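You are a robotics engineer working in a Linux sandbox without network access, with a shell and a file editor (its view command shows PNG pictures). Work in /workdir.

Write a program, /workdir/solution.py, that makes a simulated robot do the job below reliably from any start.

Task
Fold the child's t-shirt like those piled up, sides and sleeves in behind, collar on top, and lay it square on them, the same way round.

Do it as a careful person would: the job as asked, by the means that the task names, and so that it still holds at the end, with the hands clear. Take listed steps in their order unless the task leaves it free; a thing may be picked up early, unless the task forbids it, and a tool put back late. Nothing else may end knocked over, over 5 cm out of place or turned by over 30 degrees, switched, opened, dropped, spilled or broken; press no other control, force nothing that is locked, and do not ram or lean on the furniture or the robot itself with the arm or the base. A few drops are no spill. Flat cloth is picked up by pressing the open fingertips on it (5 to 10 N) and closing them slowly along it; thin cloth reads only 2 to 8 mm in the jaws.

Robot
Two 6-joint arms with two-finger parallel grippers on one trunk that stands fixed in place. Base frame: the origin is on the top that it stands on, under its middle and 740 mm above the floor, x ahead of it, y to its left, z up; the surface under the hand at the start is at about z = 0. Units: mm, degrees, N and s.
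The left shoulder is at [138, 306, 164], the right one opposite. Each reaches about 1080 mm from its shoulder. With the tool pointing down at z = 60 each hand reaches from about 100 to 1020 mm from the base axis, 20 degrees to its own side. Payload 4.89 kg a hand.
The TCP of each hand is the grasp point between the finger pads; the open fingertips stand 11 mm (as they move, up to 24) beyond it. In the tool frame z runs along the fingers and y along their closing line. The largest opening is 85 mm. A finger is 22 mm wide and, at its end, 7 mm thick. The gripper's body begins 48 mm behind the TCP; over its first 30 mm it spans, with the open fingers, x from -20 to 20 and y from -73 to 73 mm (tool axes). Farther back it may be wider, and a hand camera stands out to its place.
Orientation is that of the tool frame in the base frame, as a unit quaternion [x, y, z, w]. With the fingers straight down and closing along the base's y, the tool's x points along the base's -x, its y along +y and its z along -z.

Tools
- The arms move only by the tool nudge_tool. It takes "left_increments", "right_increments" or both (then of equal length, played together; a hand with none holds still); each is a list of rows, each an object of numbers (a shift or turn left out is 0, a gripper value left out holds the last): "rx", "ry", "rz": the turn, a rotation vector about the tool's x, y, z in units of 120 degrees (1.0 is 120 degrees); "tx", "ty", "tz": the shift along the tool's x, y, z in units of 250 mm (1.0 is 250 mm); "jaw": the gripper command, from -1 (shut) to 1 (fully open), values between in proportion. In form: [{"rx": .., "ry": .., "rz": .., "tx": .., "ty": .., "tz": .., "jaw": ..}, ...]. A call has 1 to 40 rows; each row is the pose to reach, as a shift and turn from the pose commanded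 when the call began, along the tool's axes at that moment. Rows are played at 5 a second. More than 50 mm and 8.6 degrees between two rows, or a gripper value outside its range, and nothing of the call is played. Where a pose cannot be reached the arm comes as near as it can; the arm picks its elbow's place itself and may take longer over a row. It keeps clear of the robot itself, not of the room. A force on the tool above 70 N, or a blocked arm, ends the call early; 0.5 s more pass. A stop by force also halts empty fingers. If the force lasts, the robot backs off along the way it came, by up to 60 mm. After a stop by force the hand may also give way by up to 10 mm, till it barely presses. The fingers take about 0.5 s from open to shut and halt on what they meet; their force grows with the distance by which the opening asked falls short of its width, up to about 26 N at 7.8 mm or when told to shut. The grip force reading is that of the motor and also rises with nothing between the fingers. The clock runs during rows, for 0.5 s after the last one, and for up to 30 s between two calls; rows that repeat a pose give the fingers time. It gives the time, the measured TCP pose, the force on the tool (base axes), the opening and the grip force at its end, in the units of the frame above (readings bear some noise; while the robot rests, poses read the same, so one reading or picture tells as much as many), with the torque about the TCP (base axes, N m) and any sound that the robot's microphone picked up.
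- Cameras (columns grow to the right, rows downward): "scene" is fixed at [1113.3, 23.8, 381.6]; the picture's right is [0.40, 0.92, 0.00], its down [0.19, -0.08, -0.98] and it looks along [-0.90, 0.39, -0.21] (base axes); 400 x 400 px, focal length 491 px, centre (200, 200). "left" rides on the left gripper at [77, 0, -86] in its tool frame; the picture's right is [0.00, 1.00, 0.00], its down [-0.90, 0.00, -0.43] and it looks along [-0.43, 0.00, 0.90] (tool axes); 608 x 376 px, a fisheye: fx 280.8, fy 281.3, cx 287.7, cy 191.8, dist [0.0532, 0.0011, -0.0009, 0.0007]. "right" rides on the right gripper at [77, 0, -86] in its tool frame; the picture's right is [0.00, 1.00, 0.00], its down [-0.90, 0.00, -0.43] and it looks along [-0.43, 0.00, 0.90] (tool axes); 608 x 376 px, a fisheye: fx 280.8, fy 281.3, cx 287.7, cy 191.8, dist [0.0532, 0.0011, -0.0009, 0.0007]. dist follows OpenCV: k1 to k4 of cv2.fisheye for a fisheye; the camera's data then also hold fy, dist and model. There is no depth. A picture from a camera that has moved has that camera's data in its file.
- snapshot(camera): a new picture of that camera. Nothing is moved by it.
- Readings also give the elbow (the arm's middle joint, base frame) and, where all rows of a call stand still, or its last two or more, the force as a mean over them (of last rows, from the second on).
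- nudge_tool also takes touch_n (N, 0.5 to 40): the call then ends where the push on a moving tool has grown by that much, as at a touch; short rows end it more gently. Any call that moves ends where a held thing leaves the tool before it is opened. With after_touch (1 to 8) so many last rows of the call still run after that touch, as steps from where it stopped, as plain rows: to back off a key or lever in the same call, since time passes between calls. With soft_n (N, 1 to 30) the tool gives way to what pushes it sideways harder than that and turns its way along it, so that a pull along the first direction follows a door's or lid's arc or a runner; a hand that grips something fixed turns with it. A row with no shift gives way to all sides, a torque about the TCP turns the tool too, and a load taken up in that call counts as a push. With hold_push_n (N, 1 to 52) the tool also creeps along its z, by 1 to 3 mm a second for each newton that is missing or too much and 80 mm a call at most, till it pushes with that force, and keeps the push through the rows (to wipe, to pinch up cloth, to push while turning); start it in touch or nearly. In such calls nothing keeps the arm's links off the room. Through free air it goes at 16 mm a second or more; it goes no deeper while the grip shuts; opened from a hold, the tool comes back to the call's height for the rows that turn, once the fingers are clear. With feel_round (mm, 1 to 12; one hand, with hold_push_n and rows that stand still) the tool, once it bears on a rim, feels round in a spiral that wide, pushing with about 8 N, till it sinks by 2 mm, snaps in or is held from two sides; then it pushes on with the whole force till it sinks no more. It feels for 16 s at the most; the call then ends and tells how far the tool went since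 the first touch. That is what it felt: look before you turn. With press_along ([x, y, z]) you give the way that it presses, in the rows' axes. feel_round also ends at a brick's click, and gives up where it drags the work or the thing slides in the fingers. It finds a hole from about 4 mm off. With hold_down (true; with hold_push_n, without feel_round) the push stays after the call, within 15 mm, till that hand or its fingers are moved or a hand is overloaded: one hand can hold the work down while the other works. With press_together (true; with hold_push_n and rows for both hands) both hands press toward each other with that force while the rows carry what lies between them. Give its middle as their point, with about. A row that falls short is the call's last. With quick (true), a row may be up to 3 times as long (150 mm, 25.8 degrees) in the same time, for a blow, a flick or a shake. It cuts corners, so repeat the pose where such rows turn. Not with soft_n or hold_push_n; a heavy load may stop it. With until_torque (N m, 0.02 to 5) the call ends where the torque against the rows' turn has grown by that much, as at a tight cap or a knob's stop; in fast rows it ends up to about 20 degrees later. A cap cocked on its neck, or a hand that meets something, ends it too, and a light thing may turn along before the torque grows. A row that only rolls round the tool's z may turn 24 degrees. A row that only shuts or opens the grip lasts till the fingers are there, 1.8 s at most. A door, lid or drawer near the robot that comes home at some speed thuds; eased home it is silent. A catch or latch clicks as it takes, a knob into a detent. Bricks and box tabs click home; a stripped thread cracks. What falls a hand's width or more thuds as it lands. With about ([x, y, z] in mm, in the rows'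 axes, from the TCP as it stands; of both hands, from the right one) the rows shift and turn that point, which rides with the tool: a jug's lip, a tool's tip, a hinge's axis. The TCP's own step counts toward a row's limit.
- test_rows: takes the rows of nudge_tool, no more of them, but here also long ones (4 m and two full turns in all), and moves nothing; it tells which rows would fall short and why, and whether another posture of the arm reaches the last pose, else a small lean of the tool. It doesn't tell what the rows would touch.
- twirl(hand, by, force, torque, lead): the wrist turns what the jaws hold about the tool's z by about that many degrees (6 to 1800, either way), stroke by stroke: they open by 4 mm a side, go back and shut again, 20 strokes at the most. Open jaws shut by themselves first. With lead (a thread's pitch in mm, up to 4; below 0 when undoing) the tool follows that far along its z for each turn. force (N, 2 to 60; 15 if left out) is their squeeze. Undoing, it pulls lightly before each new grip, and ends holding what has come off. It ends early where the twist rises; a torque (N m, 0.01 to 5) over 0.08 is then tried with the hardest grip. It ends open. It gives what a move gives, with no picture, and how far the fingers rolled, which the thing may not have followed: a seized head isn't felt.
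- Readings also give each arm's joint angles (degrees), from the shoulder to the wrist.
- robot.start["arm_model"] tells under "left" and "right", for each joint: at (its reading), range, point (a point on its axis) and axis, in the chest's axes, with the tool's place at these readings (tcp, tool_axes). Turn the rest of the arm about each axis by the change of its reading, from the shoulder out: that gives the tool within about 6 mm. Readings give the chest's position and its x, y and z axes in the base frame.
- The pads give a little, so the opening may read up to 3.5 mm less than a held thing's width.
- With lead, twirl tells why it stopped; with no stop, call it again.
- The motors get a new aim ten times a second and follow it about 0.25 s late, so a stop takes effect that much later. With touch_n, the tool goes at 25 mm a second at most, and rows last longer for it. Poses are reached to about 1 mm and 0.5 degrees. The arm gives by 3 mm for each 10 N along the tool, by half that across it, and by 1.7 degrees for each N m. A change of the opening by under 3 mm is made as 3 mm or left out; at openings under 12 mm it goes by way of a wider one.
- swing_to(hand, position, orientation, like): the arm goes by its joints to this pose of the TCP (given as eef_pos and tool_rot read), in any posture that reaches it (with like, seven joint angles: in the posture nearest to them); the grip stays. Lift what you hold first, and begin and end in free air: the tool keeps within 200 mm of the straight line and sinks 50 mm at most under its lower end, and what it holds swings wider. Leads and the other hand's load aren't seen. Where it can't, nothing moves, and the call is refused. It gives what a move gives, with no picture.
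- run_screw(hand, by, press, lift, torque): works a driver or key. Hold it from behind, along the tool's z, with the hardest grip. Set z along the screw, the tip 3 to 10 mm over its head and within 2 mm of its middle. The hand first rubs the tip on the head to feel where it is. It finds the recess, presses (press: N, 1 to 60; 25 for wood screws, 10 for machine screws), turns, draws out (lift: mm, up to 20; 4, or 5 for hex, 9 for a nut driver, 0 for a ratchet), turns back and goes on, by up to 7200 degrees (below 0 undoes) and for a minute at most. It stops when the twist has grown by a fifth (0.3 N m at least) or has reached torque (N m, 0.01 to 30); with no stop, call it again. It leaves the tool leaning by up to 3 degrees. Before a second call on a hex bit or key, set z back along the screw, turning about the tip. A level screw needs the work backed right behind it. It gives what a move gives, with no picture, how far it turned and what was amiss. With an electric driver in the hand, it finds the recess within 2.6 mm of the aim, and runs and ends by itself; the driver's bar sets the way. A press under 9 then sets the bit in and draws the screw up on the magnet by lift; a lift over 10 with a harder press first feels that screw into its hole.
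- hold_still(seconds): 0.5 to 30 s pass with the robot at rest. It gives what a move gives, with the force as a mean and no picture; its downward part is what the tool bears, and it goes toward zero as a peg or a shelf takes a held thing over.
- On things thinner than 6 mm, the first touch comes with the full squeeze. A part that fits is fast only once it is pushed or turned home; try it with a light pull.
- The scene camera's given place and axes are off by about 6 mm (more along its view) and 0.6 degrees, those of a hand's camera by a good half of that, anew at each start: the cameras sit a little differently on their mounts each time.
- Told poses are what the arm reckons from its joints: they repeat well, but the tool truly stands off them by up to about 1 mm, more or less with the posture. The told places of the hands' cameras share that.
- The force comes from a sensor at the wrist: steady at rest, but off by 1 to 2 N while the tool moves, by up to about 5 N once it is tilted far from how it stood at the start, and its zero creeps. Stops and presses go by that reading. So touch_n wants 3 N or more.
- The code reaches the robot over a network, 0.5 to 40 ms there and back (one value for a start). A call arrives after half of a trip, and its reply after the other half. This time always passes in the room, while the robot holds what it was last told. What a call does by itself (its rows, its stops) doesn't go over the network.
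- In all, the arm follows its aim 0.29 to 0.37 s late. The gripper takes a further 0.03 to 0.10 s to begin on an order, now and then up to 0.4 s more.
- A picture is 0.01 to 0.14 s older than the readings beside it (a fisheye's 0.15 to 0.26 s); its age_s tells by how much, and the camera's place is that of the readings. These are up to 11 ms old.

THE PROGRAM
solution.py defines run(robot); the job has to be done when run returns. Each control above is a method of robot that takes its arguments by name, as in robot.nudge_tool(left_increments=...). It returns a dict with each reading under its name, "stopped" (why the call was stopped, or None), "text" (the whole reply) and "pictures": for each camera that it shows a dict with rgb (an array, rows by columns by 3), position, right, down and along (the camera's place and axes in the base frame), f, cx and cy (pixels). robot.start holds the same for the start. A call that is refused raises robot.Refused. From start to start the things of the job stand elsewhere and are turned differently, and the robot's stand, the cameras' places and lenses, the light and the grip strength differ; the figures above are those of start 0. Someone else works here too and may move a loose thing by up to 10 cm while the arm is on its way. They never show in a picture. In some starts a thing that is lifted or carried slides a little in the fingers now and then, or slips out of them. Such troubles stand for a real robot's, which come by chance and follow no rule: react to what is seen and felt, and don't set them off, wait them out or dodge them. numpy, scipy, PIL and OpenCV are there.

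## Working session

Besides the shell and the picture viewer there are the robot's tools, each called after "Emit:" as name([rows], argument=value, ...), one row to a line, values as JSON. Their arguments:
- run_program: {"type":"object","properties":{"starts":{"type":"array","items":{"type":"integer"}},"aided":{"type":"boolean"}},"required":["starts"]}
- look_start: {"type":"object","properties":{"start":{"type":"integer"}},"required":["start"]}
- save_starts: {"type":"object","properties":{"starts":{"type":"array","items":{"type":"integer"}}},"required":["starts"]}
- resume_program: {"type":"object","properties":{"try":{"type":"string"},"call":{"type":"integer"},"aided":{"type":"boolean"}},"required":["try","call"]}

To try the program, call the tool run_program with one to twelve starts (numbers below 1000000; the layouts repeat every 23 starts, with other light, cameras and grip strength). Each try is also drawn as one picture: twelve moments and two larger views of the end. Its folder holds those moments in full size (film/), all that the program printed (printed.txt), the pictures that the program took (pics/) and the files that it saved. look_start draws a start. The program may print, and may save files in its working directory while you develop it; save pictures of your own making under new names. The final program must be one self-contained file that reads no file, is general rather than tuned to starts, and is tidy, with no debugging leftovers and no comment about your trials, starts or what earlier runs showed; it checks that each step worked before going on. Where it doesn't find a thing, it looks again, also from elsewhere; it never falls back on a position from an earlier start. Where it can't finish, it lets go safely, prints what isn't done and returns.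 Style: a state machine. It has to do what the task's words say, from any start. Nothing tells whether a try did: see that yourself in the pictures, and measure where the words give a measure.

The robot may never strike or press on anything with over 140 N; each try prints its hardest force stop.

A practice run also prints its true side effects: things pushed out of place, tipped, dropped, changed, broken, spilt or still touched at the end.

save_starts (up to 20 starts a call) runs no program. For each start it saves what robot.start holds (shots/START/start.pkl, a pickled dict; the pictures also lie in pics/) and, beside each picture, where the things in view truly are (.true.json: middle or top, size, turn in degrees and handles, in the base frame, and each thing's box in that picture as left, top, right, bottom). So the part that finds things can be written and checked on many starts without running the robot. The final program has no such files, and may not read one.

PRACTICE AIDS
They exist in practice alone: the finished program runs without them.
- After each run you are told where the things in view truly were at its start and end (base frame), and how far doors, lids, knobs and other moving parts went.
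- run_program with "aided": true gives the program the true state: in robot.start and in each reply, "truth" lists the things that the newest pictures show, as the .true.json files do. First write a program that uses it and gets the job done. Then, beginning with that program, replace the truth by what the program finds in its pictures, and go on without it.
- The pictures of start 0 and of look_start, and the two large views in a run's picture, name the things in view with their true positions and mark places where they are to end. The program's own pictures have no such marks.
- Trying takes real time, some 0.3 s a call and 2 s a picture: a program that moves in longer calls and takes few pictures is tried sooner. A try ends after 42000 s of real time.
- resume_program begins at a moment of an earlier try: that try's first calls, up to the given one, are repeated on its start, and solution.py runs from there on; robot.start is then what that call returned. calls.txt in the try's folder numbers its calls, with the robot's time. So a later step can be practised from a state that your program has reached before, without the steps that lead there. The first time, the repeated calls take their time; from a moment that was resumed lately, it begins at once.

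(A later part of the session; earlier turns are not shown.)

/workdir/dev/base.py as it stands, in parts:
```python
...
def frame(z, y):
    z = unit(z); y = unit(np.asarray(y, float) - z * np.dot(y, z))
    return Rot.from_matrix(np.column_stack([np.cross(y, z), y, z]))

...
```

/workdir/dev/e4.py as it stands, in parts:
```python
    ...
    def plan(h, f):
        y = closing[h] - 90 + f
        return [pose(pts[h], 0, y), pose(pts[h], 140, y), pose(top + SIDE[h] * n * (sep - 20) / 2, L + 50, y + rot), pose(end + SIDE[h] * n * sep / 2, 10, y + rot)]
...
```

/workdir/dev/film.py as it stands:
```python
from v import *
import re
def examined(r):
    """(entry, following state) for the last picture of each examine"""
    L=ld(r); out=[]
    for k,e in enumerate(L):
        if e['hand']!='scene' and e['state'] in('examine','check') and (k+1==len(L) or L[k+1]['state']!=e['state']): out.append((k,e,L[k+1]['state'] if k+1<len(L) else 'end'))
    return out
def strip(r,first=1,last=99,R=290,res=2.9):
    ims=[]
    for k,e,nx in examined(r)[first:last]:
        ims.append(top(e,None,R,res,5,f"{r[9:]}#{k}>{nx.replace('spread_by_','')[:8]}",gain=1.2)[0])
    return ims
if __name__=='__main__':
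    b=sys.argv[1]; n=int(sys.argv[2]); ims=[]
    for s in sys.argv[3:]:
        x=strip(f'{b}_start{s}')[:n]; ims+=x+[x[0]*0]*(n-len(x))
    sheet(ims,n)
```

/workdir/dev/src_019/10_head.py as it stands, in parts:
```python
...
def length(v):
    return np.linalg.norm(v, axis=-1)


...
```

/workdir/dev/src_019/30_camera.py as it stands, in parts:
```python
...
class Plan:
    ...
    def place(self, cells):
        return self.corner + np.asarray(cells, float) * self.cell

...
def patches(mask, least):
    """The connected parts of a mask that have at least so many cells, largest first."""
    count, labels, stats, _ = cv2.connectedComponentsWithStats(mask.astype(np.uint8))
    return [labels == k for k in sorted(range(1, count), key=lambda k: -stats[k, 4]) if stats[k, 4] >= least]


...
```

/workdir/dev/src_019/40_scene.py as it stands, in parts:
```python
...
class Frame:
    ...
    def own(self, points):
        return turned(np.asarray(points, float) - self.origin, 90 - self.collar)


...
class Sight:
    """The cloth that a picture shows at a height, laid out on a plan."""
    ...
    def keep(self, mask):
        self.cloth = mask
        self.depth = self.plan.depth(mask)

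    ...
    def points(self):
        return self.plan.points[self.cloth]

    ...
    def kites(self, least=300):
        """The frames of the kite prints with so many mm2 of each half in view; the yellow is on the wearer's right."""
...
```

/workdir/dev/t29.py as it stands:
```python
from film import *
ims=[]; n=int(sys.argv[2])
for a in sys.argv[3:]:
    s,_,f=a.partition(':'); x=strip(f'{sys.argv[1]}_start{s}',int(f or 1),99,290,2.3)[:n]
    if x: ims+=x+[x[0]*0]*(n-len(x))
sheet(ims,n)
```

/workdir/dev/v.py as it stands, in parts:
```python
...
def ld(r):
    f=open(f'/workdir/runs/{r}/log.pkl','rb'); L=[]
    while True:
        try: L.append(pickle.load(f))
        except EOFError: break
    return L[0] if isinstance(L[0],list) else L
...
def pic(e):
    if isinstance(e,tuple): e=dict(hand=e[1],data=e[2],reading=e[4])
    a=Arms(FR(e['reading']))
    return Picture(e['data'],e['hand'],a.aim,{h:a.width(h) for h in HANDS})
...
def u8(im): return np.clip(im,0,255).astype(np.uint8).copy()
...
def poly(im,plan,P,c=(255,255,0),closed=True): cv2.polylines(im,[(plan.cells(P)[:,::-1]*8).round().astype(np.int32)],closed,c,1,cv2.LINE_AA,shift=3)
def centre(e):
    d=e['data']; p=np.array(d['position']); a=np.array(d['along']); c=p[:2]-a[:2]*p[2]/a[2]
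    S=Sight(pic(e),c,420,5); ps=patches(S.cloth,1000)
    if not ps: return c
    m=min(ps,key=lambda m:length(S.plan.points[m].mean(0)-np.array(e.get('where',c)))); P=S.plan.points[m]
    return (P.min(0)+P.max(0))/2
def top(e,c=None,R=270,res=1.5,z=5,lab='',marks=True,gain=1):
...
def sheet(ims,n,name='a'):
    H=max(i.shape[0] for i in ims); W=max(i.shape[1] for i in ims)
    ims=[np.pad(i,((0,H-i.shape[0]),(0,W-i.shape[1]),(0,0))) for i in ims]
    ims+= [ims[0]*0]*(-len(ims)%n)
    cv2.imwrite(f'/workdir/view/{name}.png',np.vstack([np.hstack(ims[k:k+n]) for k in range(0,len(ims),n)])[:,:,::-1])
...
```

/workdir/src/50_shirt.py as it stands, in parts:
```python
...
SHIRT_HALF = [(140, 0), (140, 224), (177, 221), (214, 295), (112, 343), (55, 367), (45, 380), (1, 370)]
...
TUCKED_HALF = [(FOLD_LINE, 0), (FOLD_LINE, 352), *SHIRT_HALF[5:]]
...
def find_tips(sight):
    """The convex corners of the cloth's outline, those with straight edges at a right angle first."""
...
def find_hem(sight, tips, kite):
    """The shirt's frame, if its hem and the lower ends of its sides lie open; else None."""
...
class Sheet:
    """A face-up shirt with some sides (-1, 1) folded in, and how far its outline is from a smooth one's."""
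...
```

View /workdir/view/a.png

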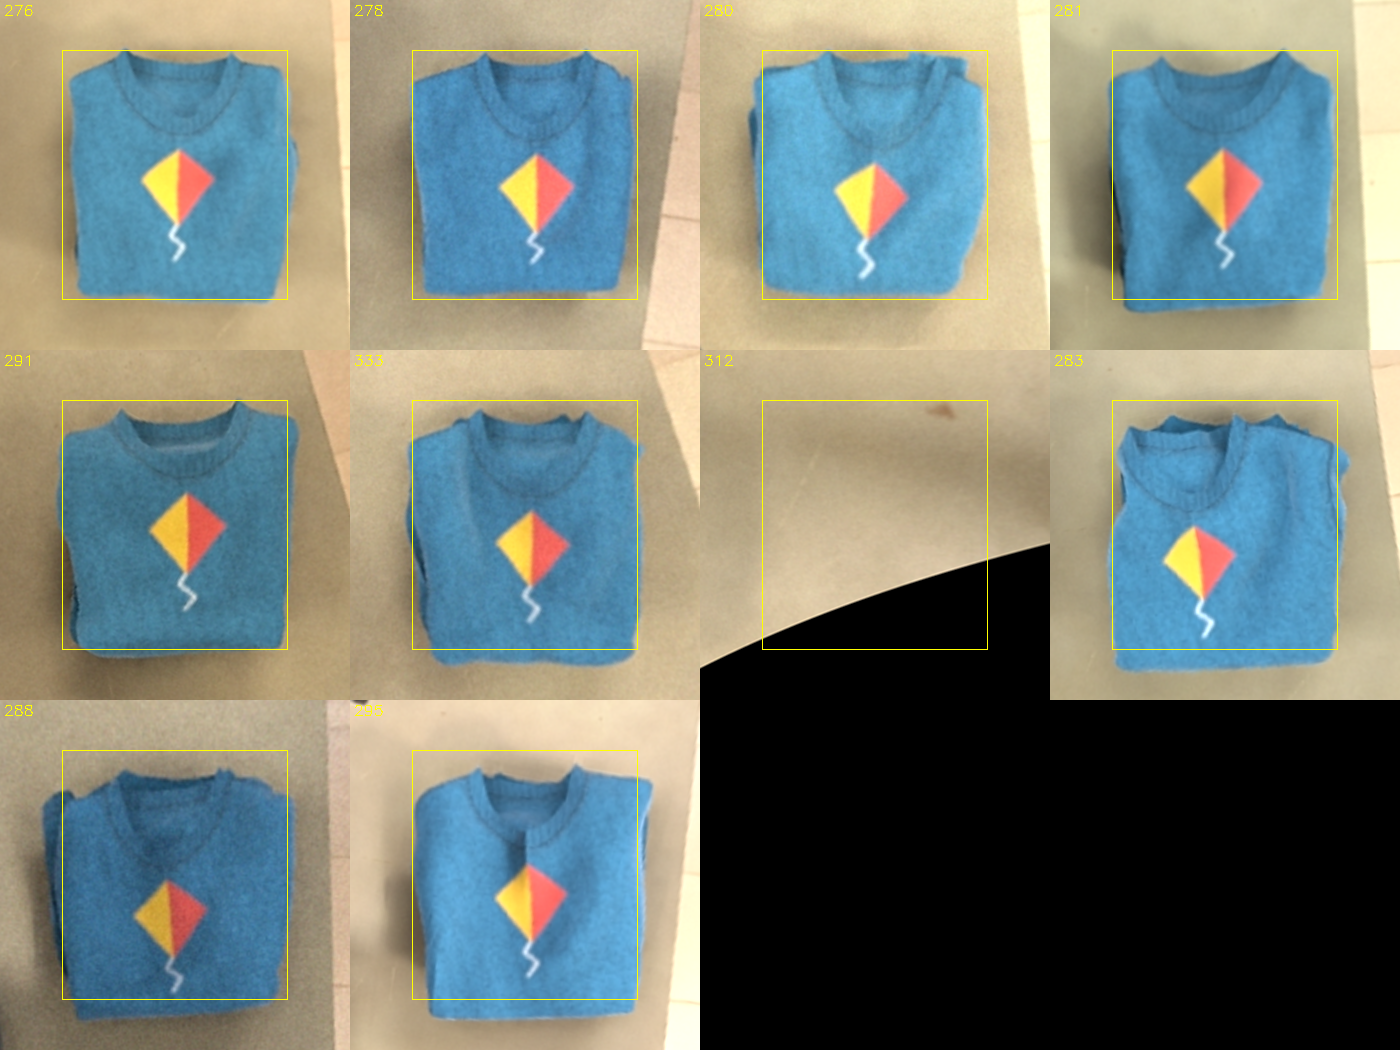

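```bash
cd /workdir/dev; export OMP_NUM_THREADS=1; for s in 283 281 288 295; do echo $s $(python - <<E
from film import *
print([(k,nx.replace('spread_by_','')) for k,e,nx in examined('021_start$s')])
E
); done; rm -f ../view/a.png; python t29.py 021 8 283:2 283:9 283:17 281:1 288:1 288:12
```

```text
283 [(2, 'draw_out'), (4, 'ends'), (6, 'cuffs'), (8, 'hem'), (10, 'tuck_side'), (12, 'tuck_side'), (14, 'fold_in_half'), (16, 'stack'), (24, 'lift_off'), (26, 'ends'), (28, 'cuffs'), (30, 'cuffs'), (32, 'draw_out'), (34, 'ends'), (36, 'cuffs'), (38, 'hem'), (40, 'cuffs'), (42, 'hem'), (44, 'tuck_side'), (46, 'tuck_side')]
281 [(2, 'draw_out'), (4, 'ends'), (6, 'cuffs'), (8, 'cuffs'), (10, 'hem'), (12, 'hem'), (15, 'tuck_side'), (17, 'tuck_side'), (19, 'fold_in_half'), (21, 'stack')]
288 [(2, 'draw_out'), (4, 'ends'), (6, 'cuffs'), (8, 'tuck_side'), (10, 'draw_out'), (12, 'ends'), (14, 'cuffs'), (16, 'hem'), (18, 'tuck_side'), (20, 'tuck_side'), (22, 'fold_in_half'), (24, 'stack'), (32, 'lift_off'), (34, 'ends'), (36, 'cuffs'), (38, 'cuffs'), (40, 'hem'), (42, 'tuck_side'), (44, 'tuck_side')]
295 [(2, 'draw_out'), (4, 'ends'), (6, 'cuffs'), (8, 'hem'), (10, 'tuck_side'), (12, 'tuck_side'), (14, 'tuck_side'), (16, 'tuck_again'), (18, 'tuck_again'), (20, 'fold_in_half'), (22, 'stack'), (25, 'stack'), (33, 'lift_off'), (35, 'ends'), (37, 'cuffs'), (39, 'cuffs'), (41, 'hem'), (43, 'tuck_side'), (45, 'tuck_side'), (47, 'fold_in_half'), (49, 'stack')]
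```

View /workdir/view/a.png

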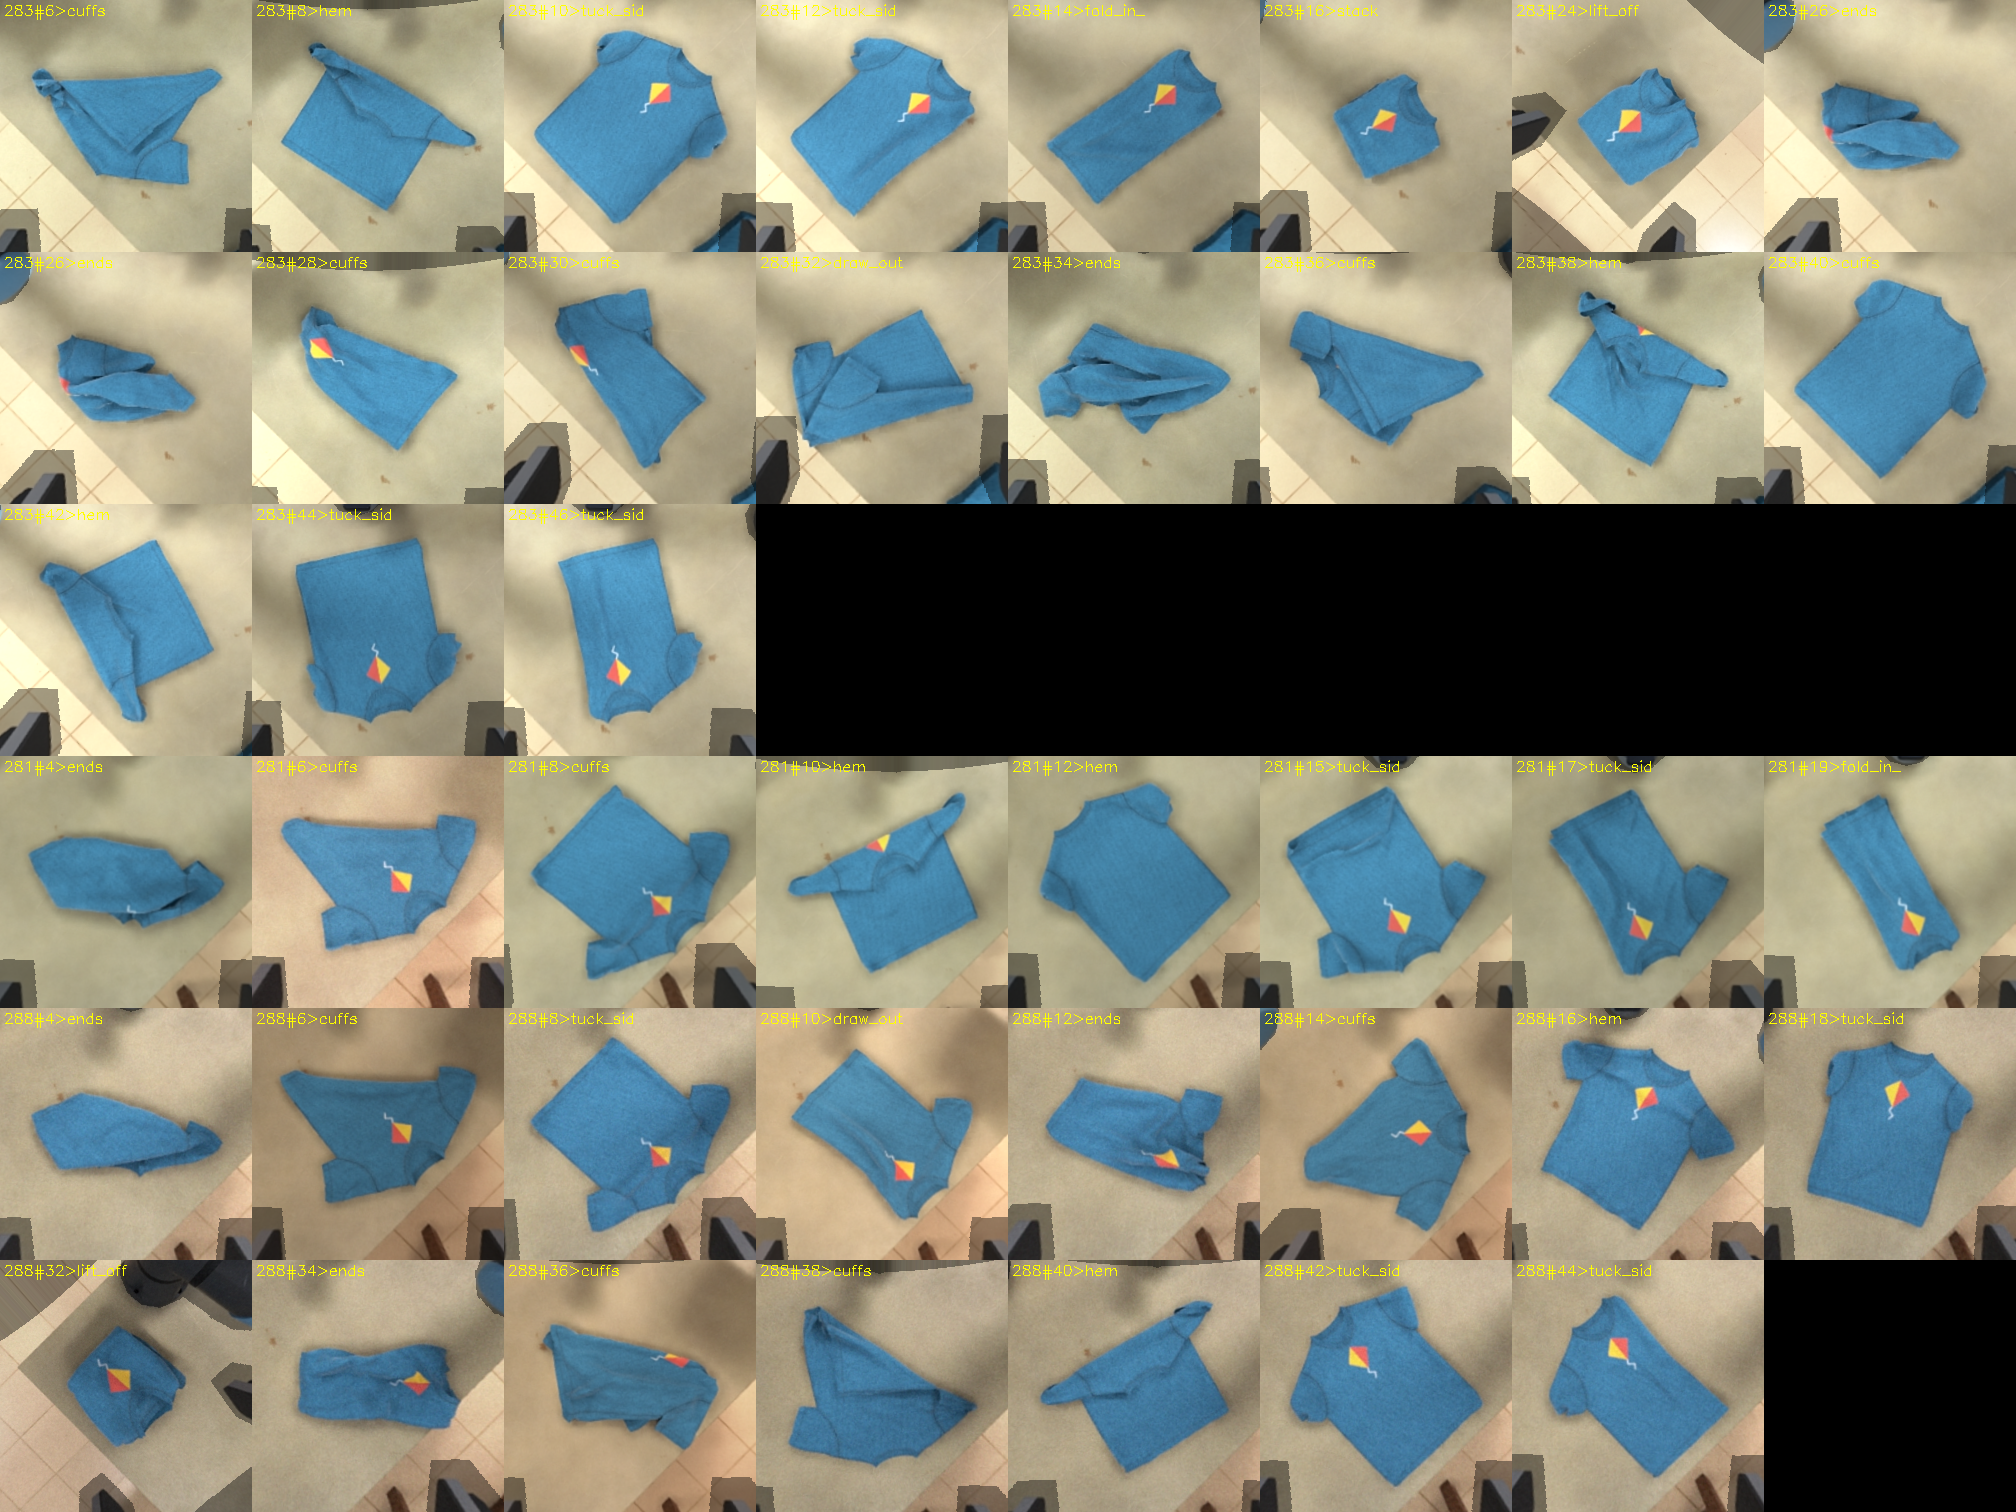

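```bash
cd /workdir/dev; export OMP_NUM_THREADS=1; grep -E "^(==|move|SETB|TEST|Sheet)" ../runs/021_start281/dev.txt | grep -v examine | cut -c1-250 | sed -n 5,22p; cat > t32.py <<'E'
from film import *
ims=[]
for a in sys.argv[1:]:
    a,_,t=a.partition(':'); r,k=a.split('#'); e=ld(r)[int(k)]; c=centre(e)
    S=Sight(pic(e),c,340,5); S.keep(min(patches(S.cloth,1000),key=lambda m:length(S.plan.points[m]-c).min()))
    K=S.kites(); tips=find_tips(S); hem=find_hem(S,tips,K[0] if K else None)
    print(a,'kites',[(k.origin.round(),round(k.collar)) for k in K],len(S.kites(550)),'hem',hem and (hem.origin.round(),round(hem.collar),round(hem.own(S.points())[:,1].max())))
    im,pl=top(e,c,260,1.0,5,a,gain=1.0)
    g=im.astype(np.float32); m=cv2.GaussianBlur(g,(0,0),12); im=u8(m*1.2+(g-m)*2.5)
    if t and K:
        T=[[],[1],[1,-1]][int(t)]; sh=Sheet(S,K[0],T)
        right, left = (np.array(TUCKED_HALF if side in T else SHIRT_HALF, float) for side in (1, -1))
        poly(im,pl,sh.frame.place(np.vstack([right,left[::-1]*[-1,1]]))); poly(im,pl,sh.frame.place([(0,0),(0,380)]))
    ims.append(im)
sheet(ims,3)
E
rm -f ../view/a.png; python t32.py 021_start283#10:0 021_start283#12:1 021_start283#14:2 021_start281#8:0 021_start281#10 021_start283#44:0
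```

```text
move 48  [280.   0.] 0 {'left': ([361.0, 169.0], [5.0, 0.0, 0.0], [280.0, 203.0, 8.0, 14.0, 0.0, -0.0], 40.0), 'right': ([302.0, -204.0], [-23.0, 0.0, 0.0], [280.0, -203.0, 8.0, -15.0, 0.0, 0.0], 40.0)}
Sheet {'frame': ([192.0, -121.0], 38.7), 'kite': [-8.0, -11.0], 'lack': 152.0, 'hem': [0.0, 140.0], 'excess': [23.0, 11.0], 'loose': [], 'stray': 23.0} True
== spread_by_cuffs
move 39  [440.  60.] -135 {'left': ([282.0, 191.0], [-147.0, 0.0, 0.0], [294.0, 206.0, 8.0, -142.0, 0.0, -1.0], 40.0), 'right': ([517.0, -93.0], [58.0, 0.0, 0.0], [586.0, -86.0, 8.0, 63.0, 0.0, 0.0], 40.0)}
Sheet {'frame': ([248.0, -117.0], 47.7), 'kite': [-8.0, -6.0], 'lack': 13.0, 'hem': [142.0, 148.0], 'excess': [21.0, 27.0], 'loose': [], 'stray': 27.0} True
== spread_by_cuffs
move 45 flip [260. -80.] 30 {'left': ([295.0, 212.0], [31.0, 0.0, 0.0], [155.0, 102.0, 8.0, 15.0, 0.0, 0.0], 40.0), 'right': ([562.0, -53.0], [61.0, 0.0, 0.0], [365.0, -262.0, 8.0, 46.0, 0.0, 0.0], 40.0)}
Sheet {'frame': ([-77.0, 11.0], 6.8), 'kite': [86.0, 13.0], 'lack': 221.0, 'hem': [0.0, 0.0], 'excess': [159.0, 227.0], 'loose': [], 'stray': 227.0} False
== spread_by_hem
move 39  [500.  60.] -135 {'left': ([380.0, 148.0], [-18.0, 0.0, 0.0], [412.0, 148.0, 8.0, -0.0, 0.0, 0.0], 40.0), 'right': ([481.0, -48.0], [72.0, 0.0, 0.0], [588.0, -28.0, 8.0, 90.0, 0.0, 0.0], 40.0)}
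== spread_by_hem
move 37 flip [ 200. -100.] 30 {'left': ([426.0, 134.0], [0.0, 0.0, 0.0], [135.0, 13.0, 8.0, -18.0, 8.0, 5.0], 40.0), 'right': ([590.0, -29.0], [90.0, 0.0, 0.0], [265.0, -213.0, 8.0, 75.0, 3.0, 2.0], 40.0)}
Sheet {'frame': ([183.0, -113.0], 30.1), 'kite': [-1.0, -20.0], 'lack': 20.0, 'hem': [143.0, 145.0], 'excess': [22.0, 23.0], 'loose': [], 'stray': 23.0} True
== unroll_hem
Sheet {'frame': ([158.0, -128.0], 29.7), 'kite': [-2.0, 6.0], 'lack': 1.0, 'hem': [142.0, 146.0], 'excess': [16.0, 13.0], 'loose': [], 'stray': 16.0} True
== tuck_side
move -2  [ 158. -128.] 30 {'left': ([478.0, -11.0], [30.0, 0.0, 0.0], [480.0, -12.0, 9.0, 30.0, 0.0, 0.0], 40.0), 'right': ([201.0, -171.0], [30.0, 1.0, 1.0], [201.0, -173.0, 9.0, 30.0, 1.0, 1.0], 40.0)}
Sheet {'frame': ([159.0, -126.0], 28.7), 'kite': [3.0, 12.0], 'lack': 4.0, 'hem': [139.0, 92.0], 'excess': [13.0, 15.0], 'loose': [], 'stray': 13.0} True
021_start283#10 kites [(array([329., 127.]), 136)] 1 hem (array([531., -71.]), 133, 394)
021_start283#12 kites [(array([342., 143.]), 131)] 1 hem None
021_start283#14 kites [(array([340., 137.]), 132)] 1 hem None
021_start281#8 kites [(array([427.,  91.]), 48)] 0 hem (array([ 250., -115.]), 47, 368)
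021_start281#10 kites [(array([224., -40.]), 30)] 0 hem (array([459.,  64.]), -153, 278)
021_start283#44 kites [(array([415.,  50.]), 16)] 1 hem (array([139.,   4.]), 12, 391)
```

View /workdir/view/a.png

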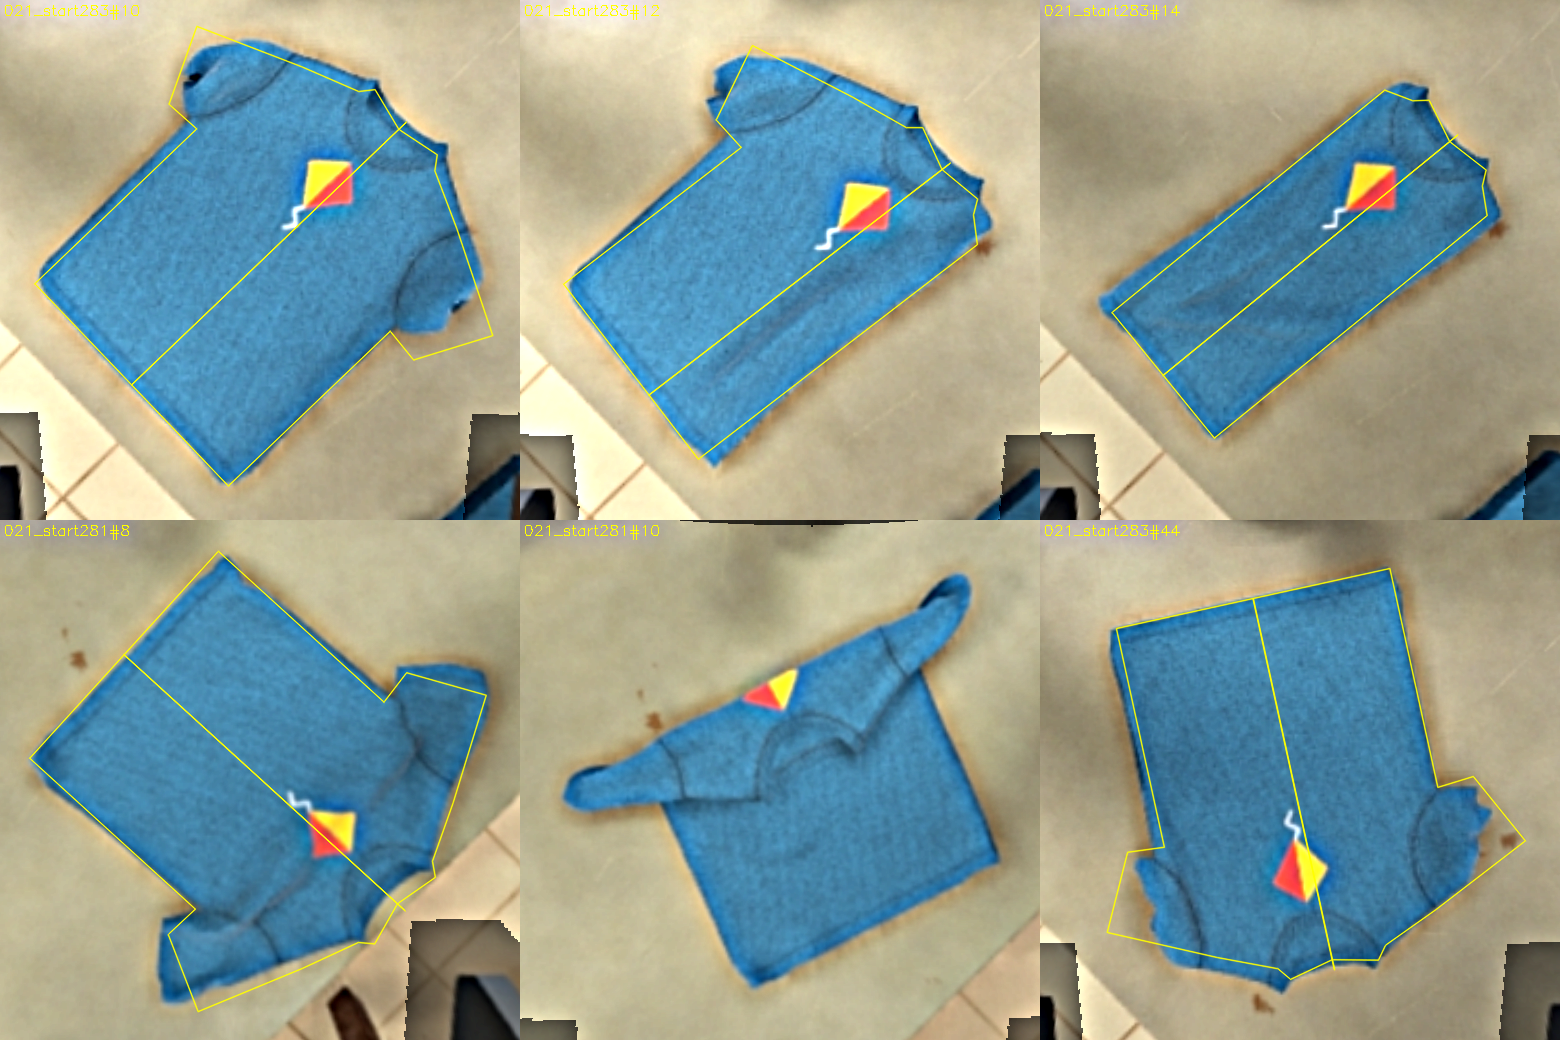

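```bash
cd /workdir; ls; ls src dev runs | head -150; wc -l src/*
```

```text
dev
pics
runs
shots
solution.py
src
start0
view
dev:
b1.py
b2.py
b3.py
b4.py
b5.py
b6.py
b7.py
base.py
e1.py
e2.py
e3.py
e4.py
film.py
fin.py
hooks.py
hooks_tail.py
log.py
m1.txt
m2.txt
m4.py
mk.sh
mock.py
overview.py
prof.py
reach.py
src_009
src_014
src_016
src_018
src_019
t1.py
t10.py
t11.py
t12.py
t13.py
t14.py
t15.py
t16.py
t17.py
t18.py
t19.py
t2.py
t20.py
t21.py
t22.py
t23.py
t24.py
t25.py
t26.py
t27.py
t28.py
t29.py
t3.py
t30.py
t31.py
t32.py
t4.py
t5.py
t6.py
t7.py
t8.py
t9.py
v.py
x1.py
x2.py
x3.py

runs:
002_start1
004_start0
005_start0
005_start11
005_start23
005_start5
006_start0
006_start1
006_start17
006_start18
006_start19
006_start2
006_start22
006_start3
006_start42
006_start45
006_start5
006_start6
007_start3
008_start18
009_start115
009_start116
009_start118
009_start119
009_start120
009_start121
009_start122
009_start123
009_start124
009_start127
009_start132
009_start133
010_start132
011_start132
012_start17
012_start18
012_start19
013_start11
014_start138
014_start139
014_start142
014_start143
014_start144
014_start146
014_start147
014_start149
014_start151
014_start155
014_start156
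014_start160
015_start0
015_start1
015_start2
015_start3
015_start4
015_start5
016_start161
016_start162
016_start163
016_start164
016_start165
016_start166
016_start167
016_start170
016_start172
016_start174
016_start178
016_start179
017_start184
017_start185
017_start186
017_start187
017_start188
017_start191
017_start192
017_start194
017_start195
017_start197
017_start198
017_start200
018_start207
   75 src/10_head.py
  260 src/20_arms.py
  122 src/30_camera.py
  139 src/40_scene.py
  144 src/50_shirt.py
  332 src/60_plan.py
   93 src/70_hands.py
  425 src/80_job.py
 1590 total
```

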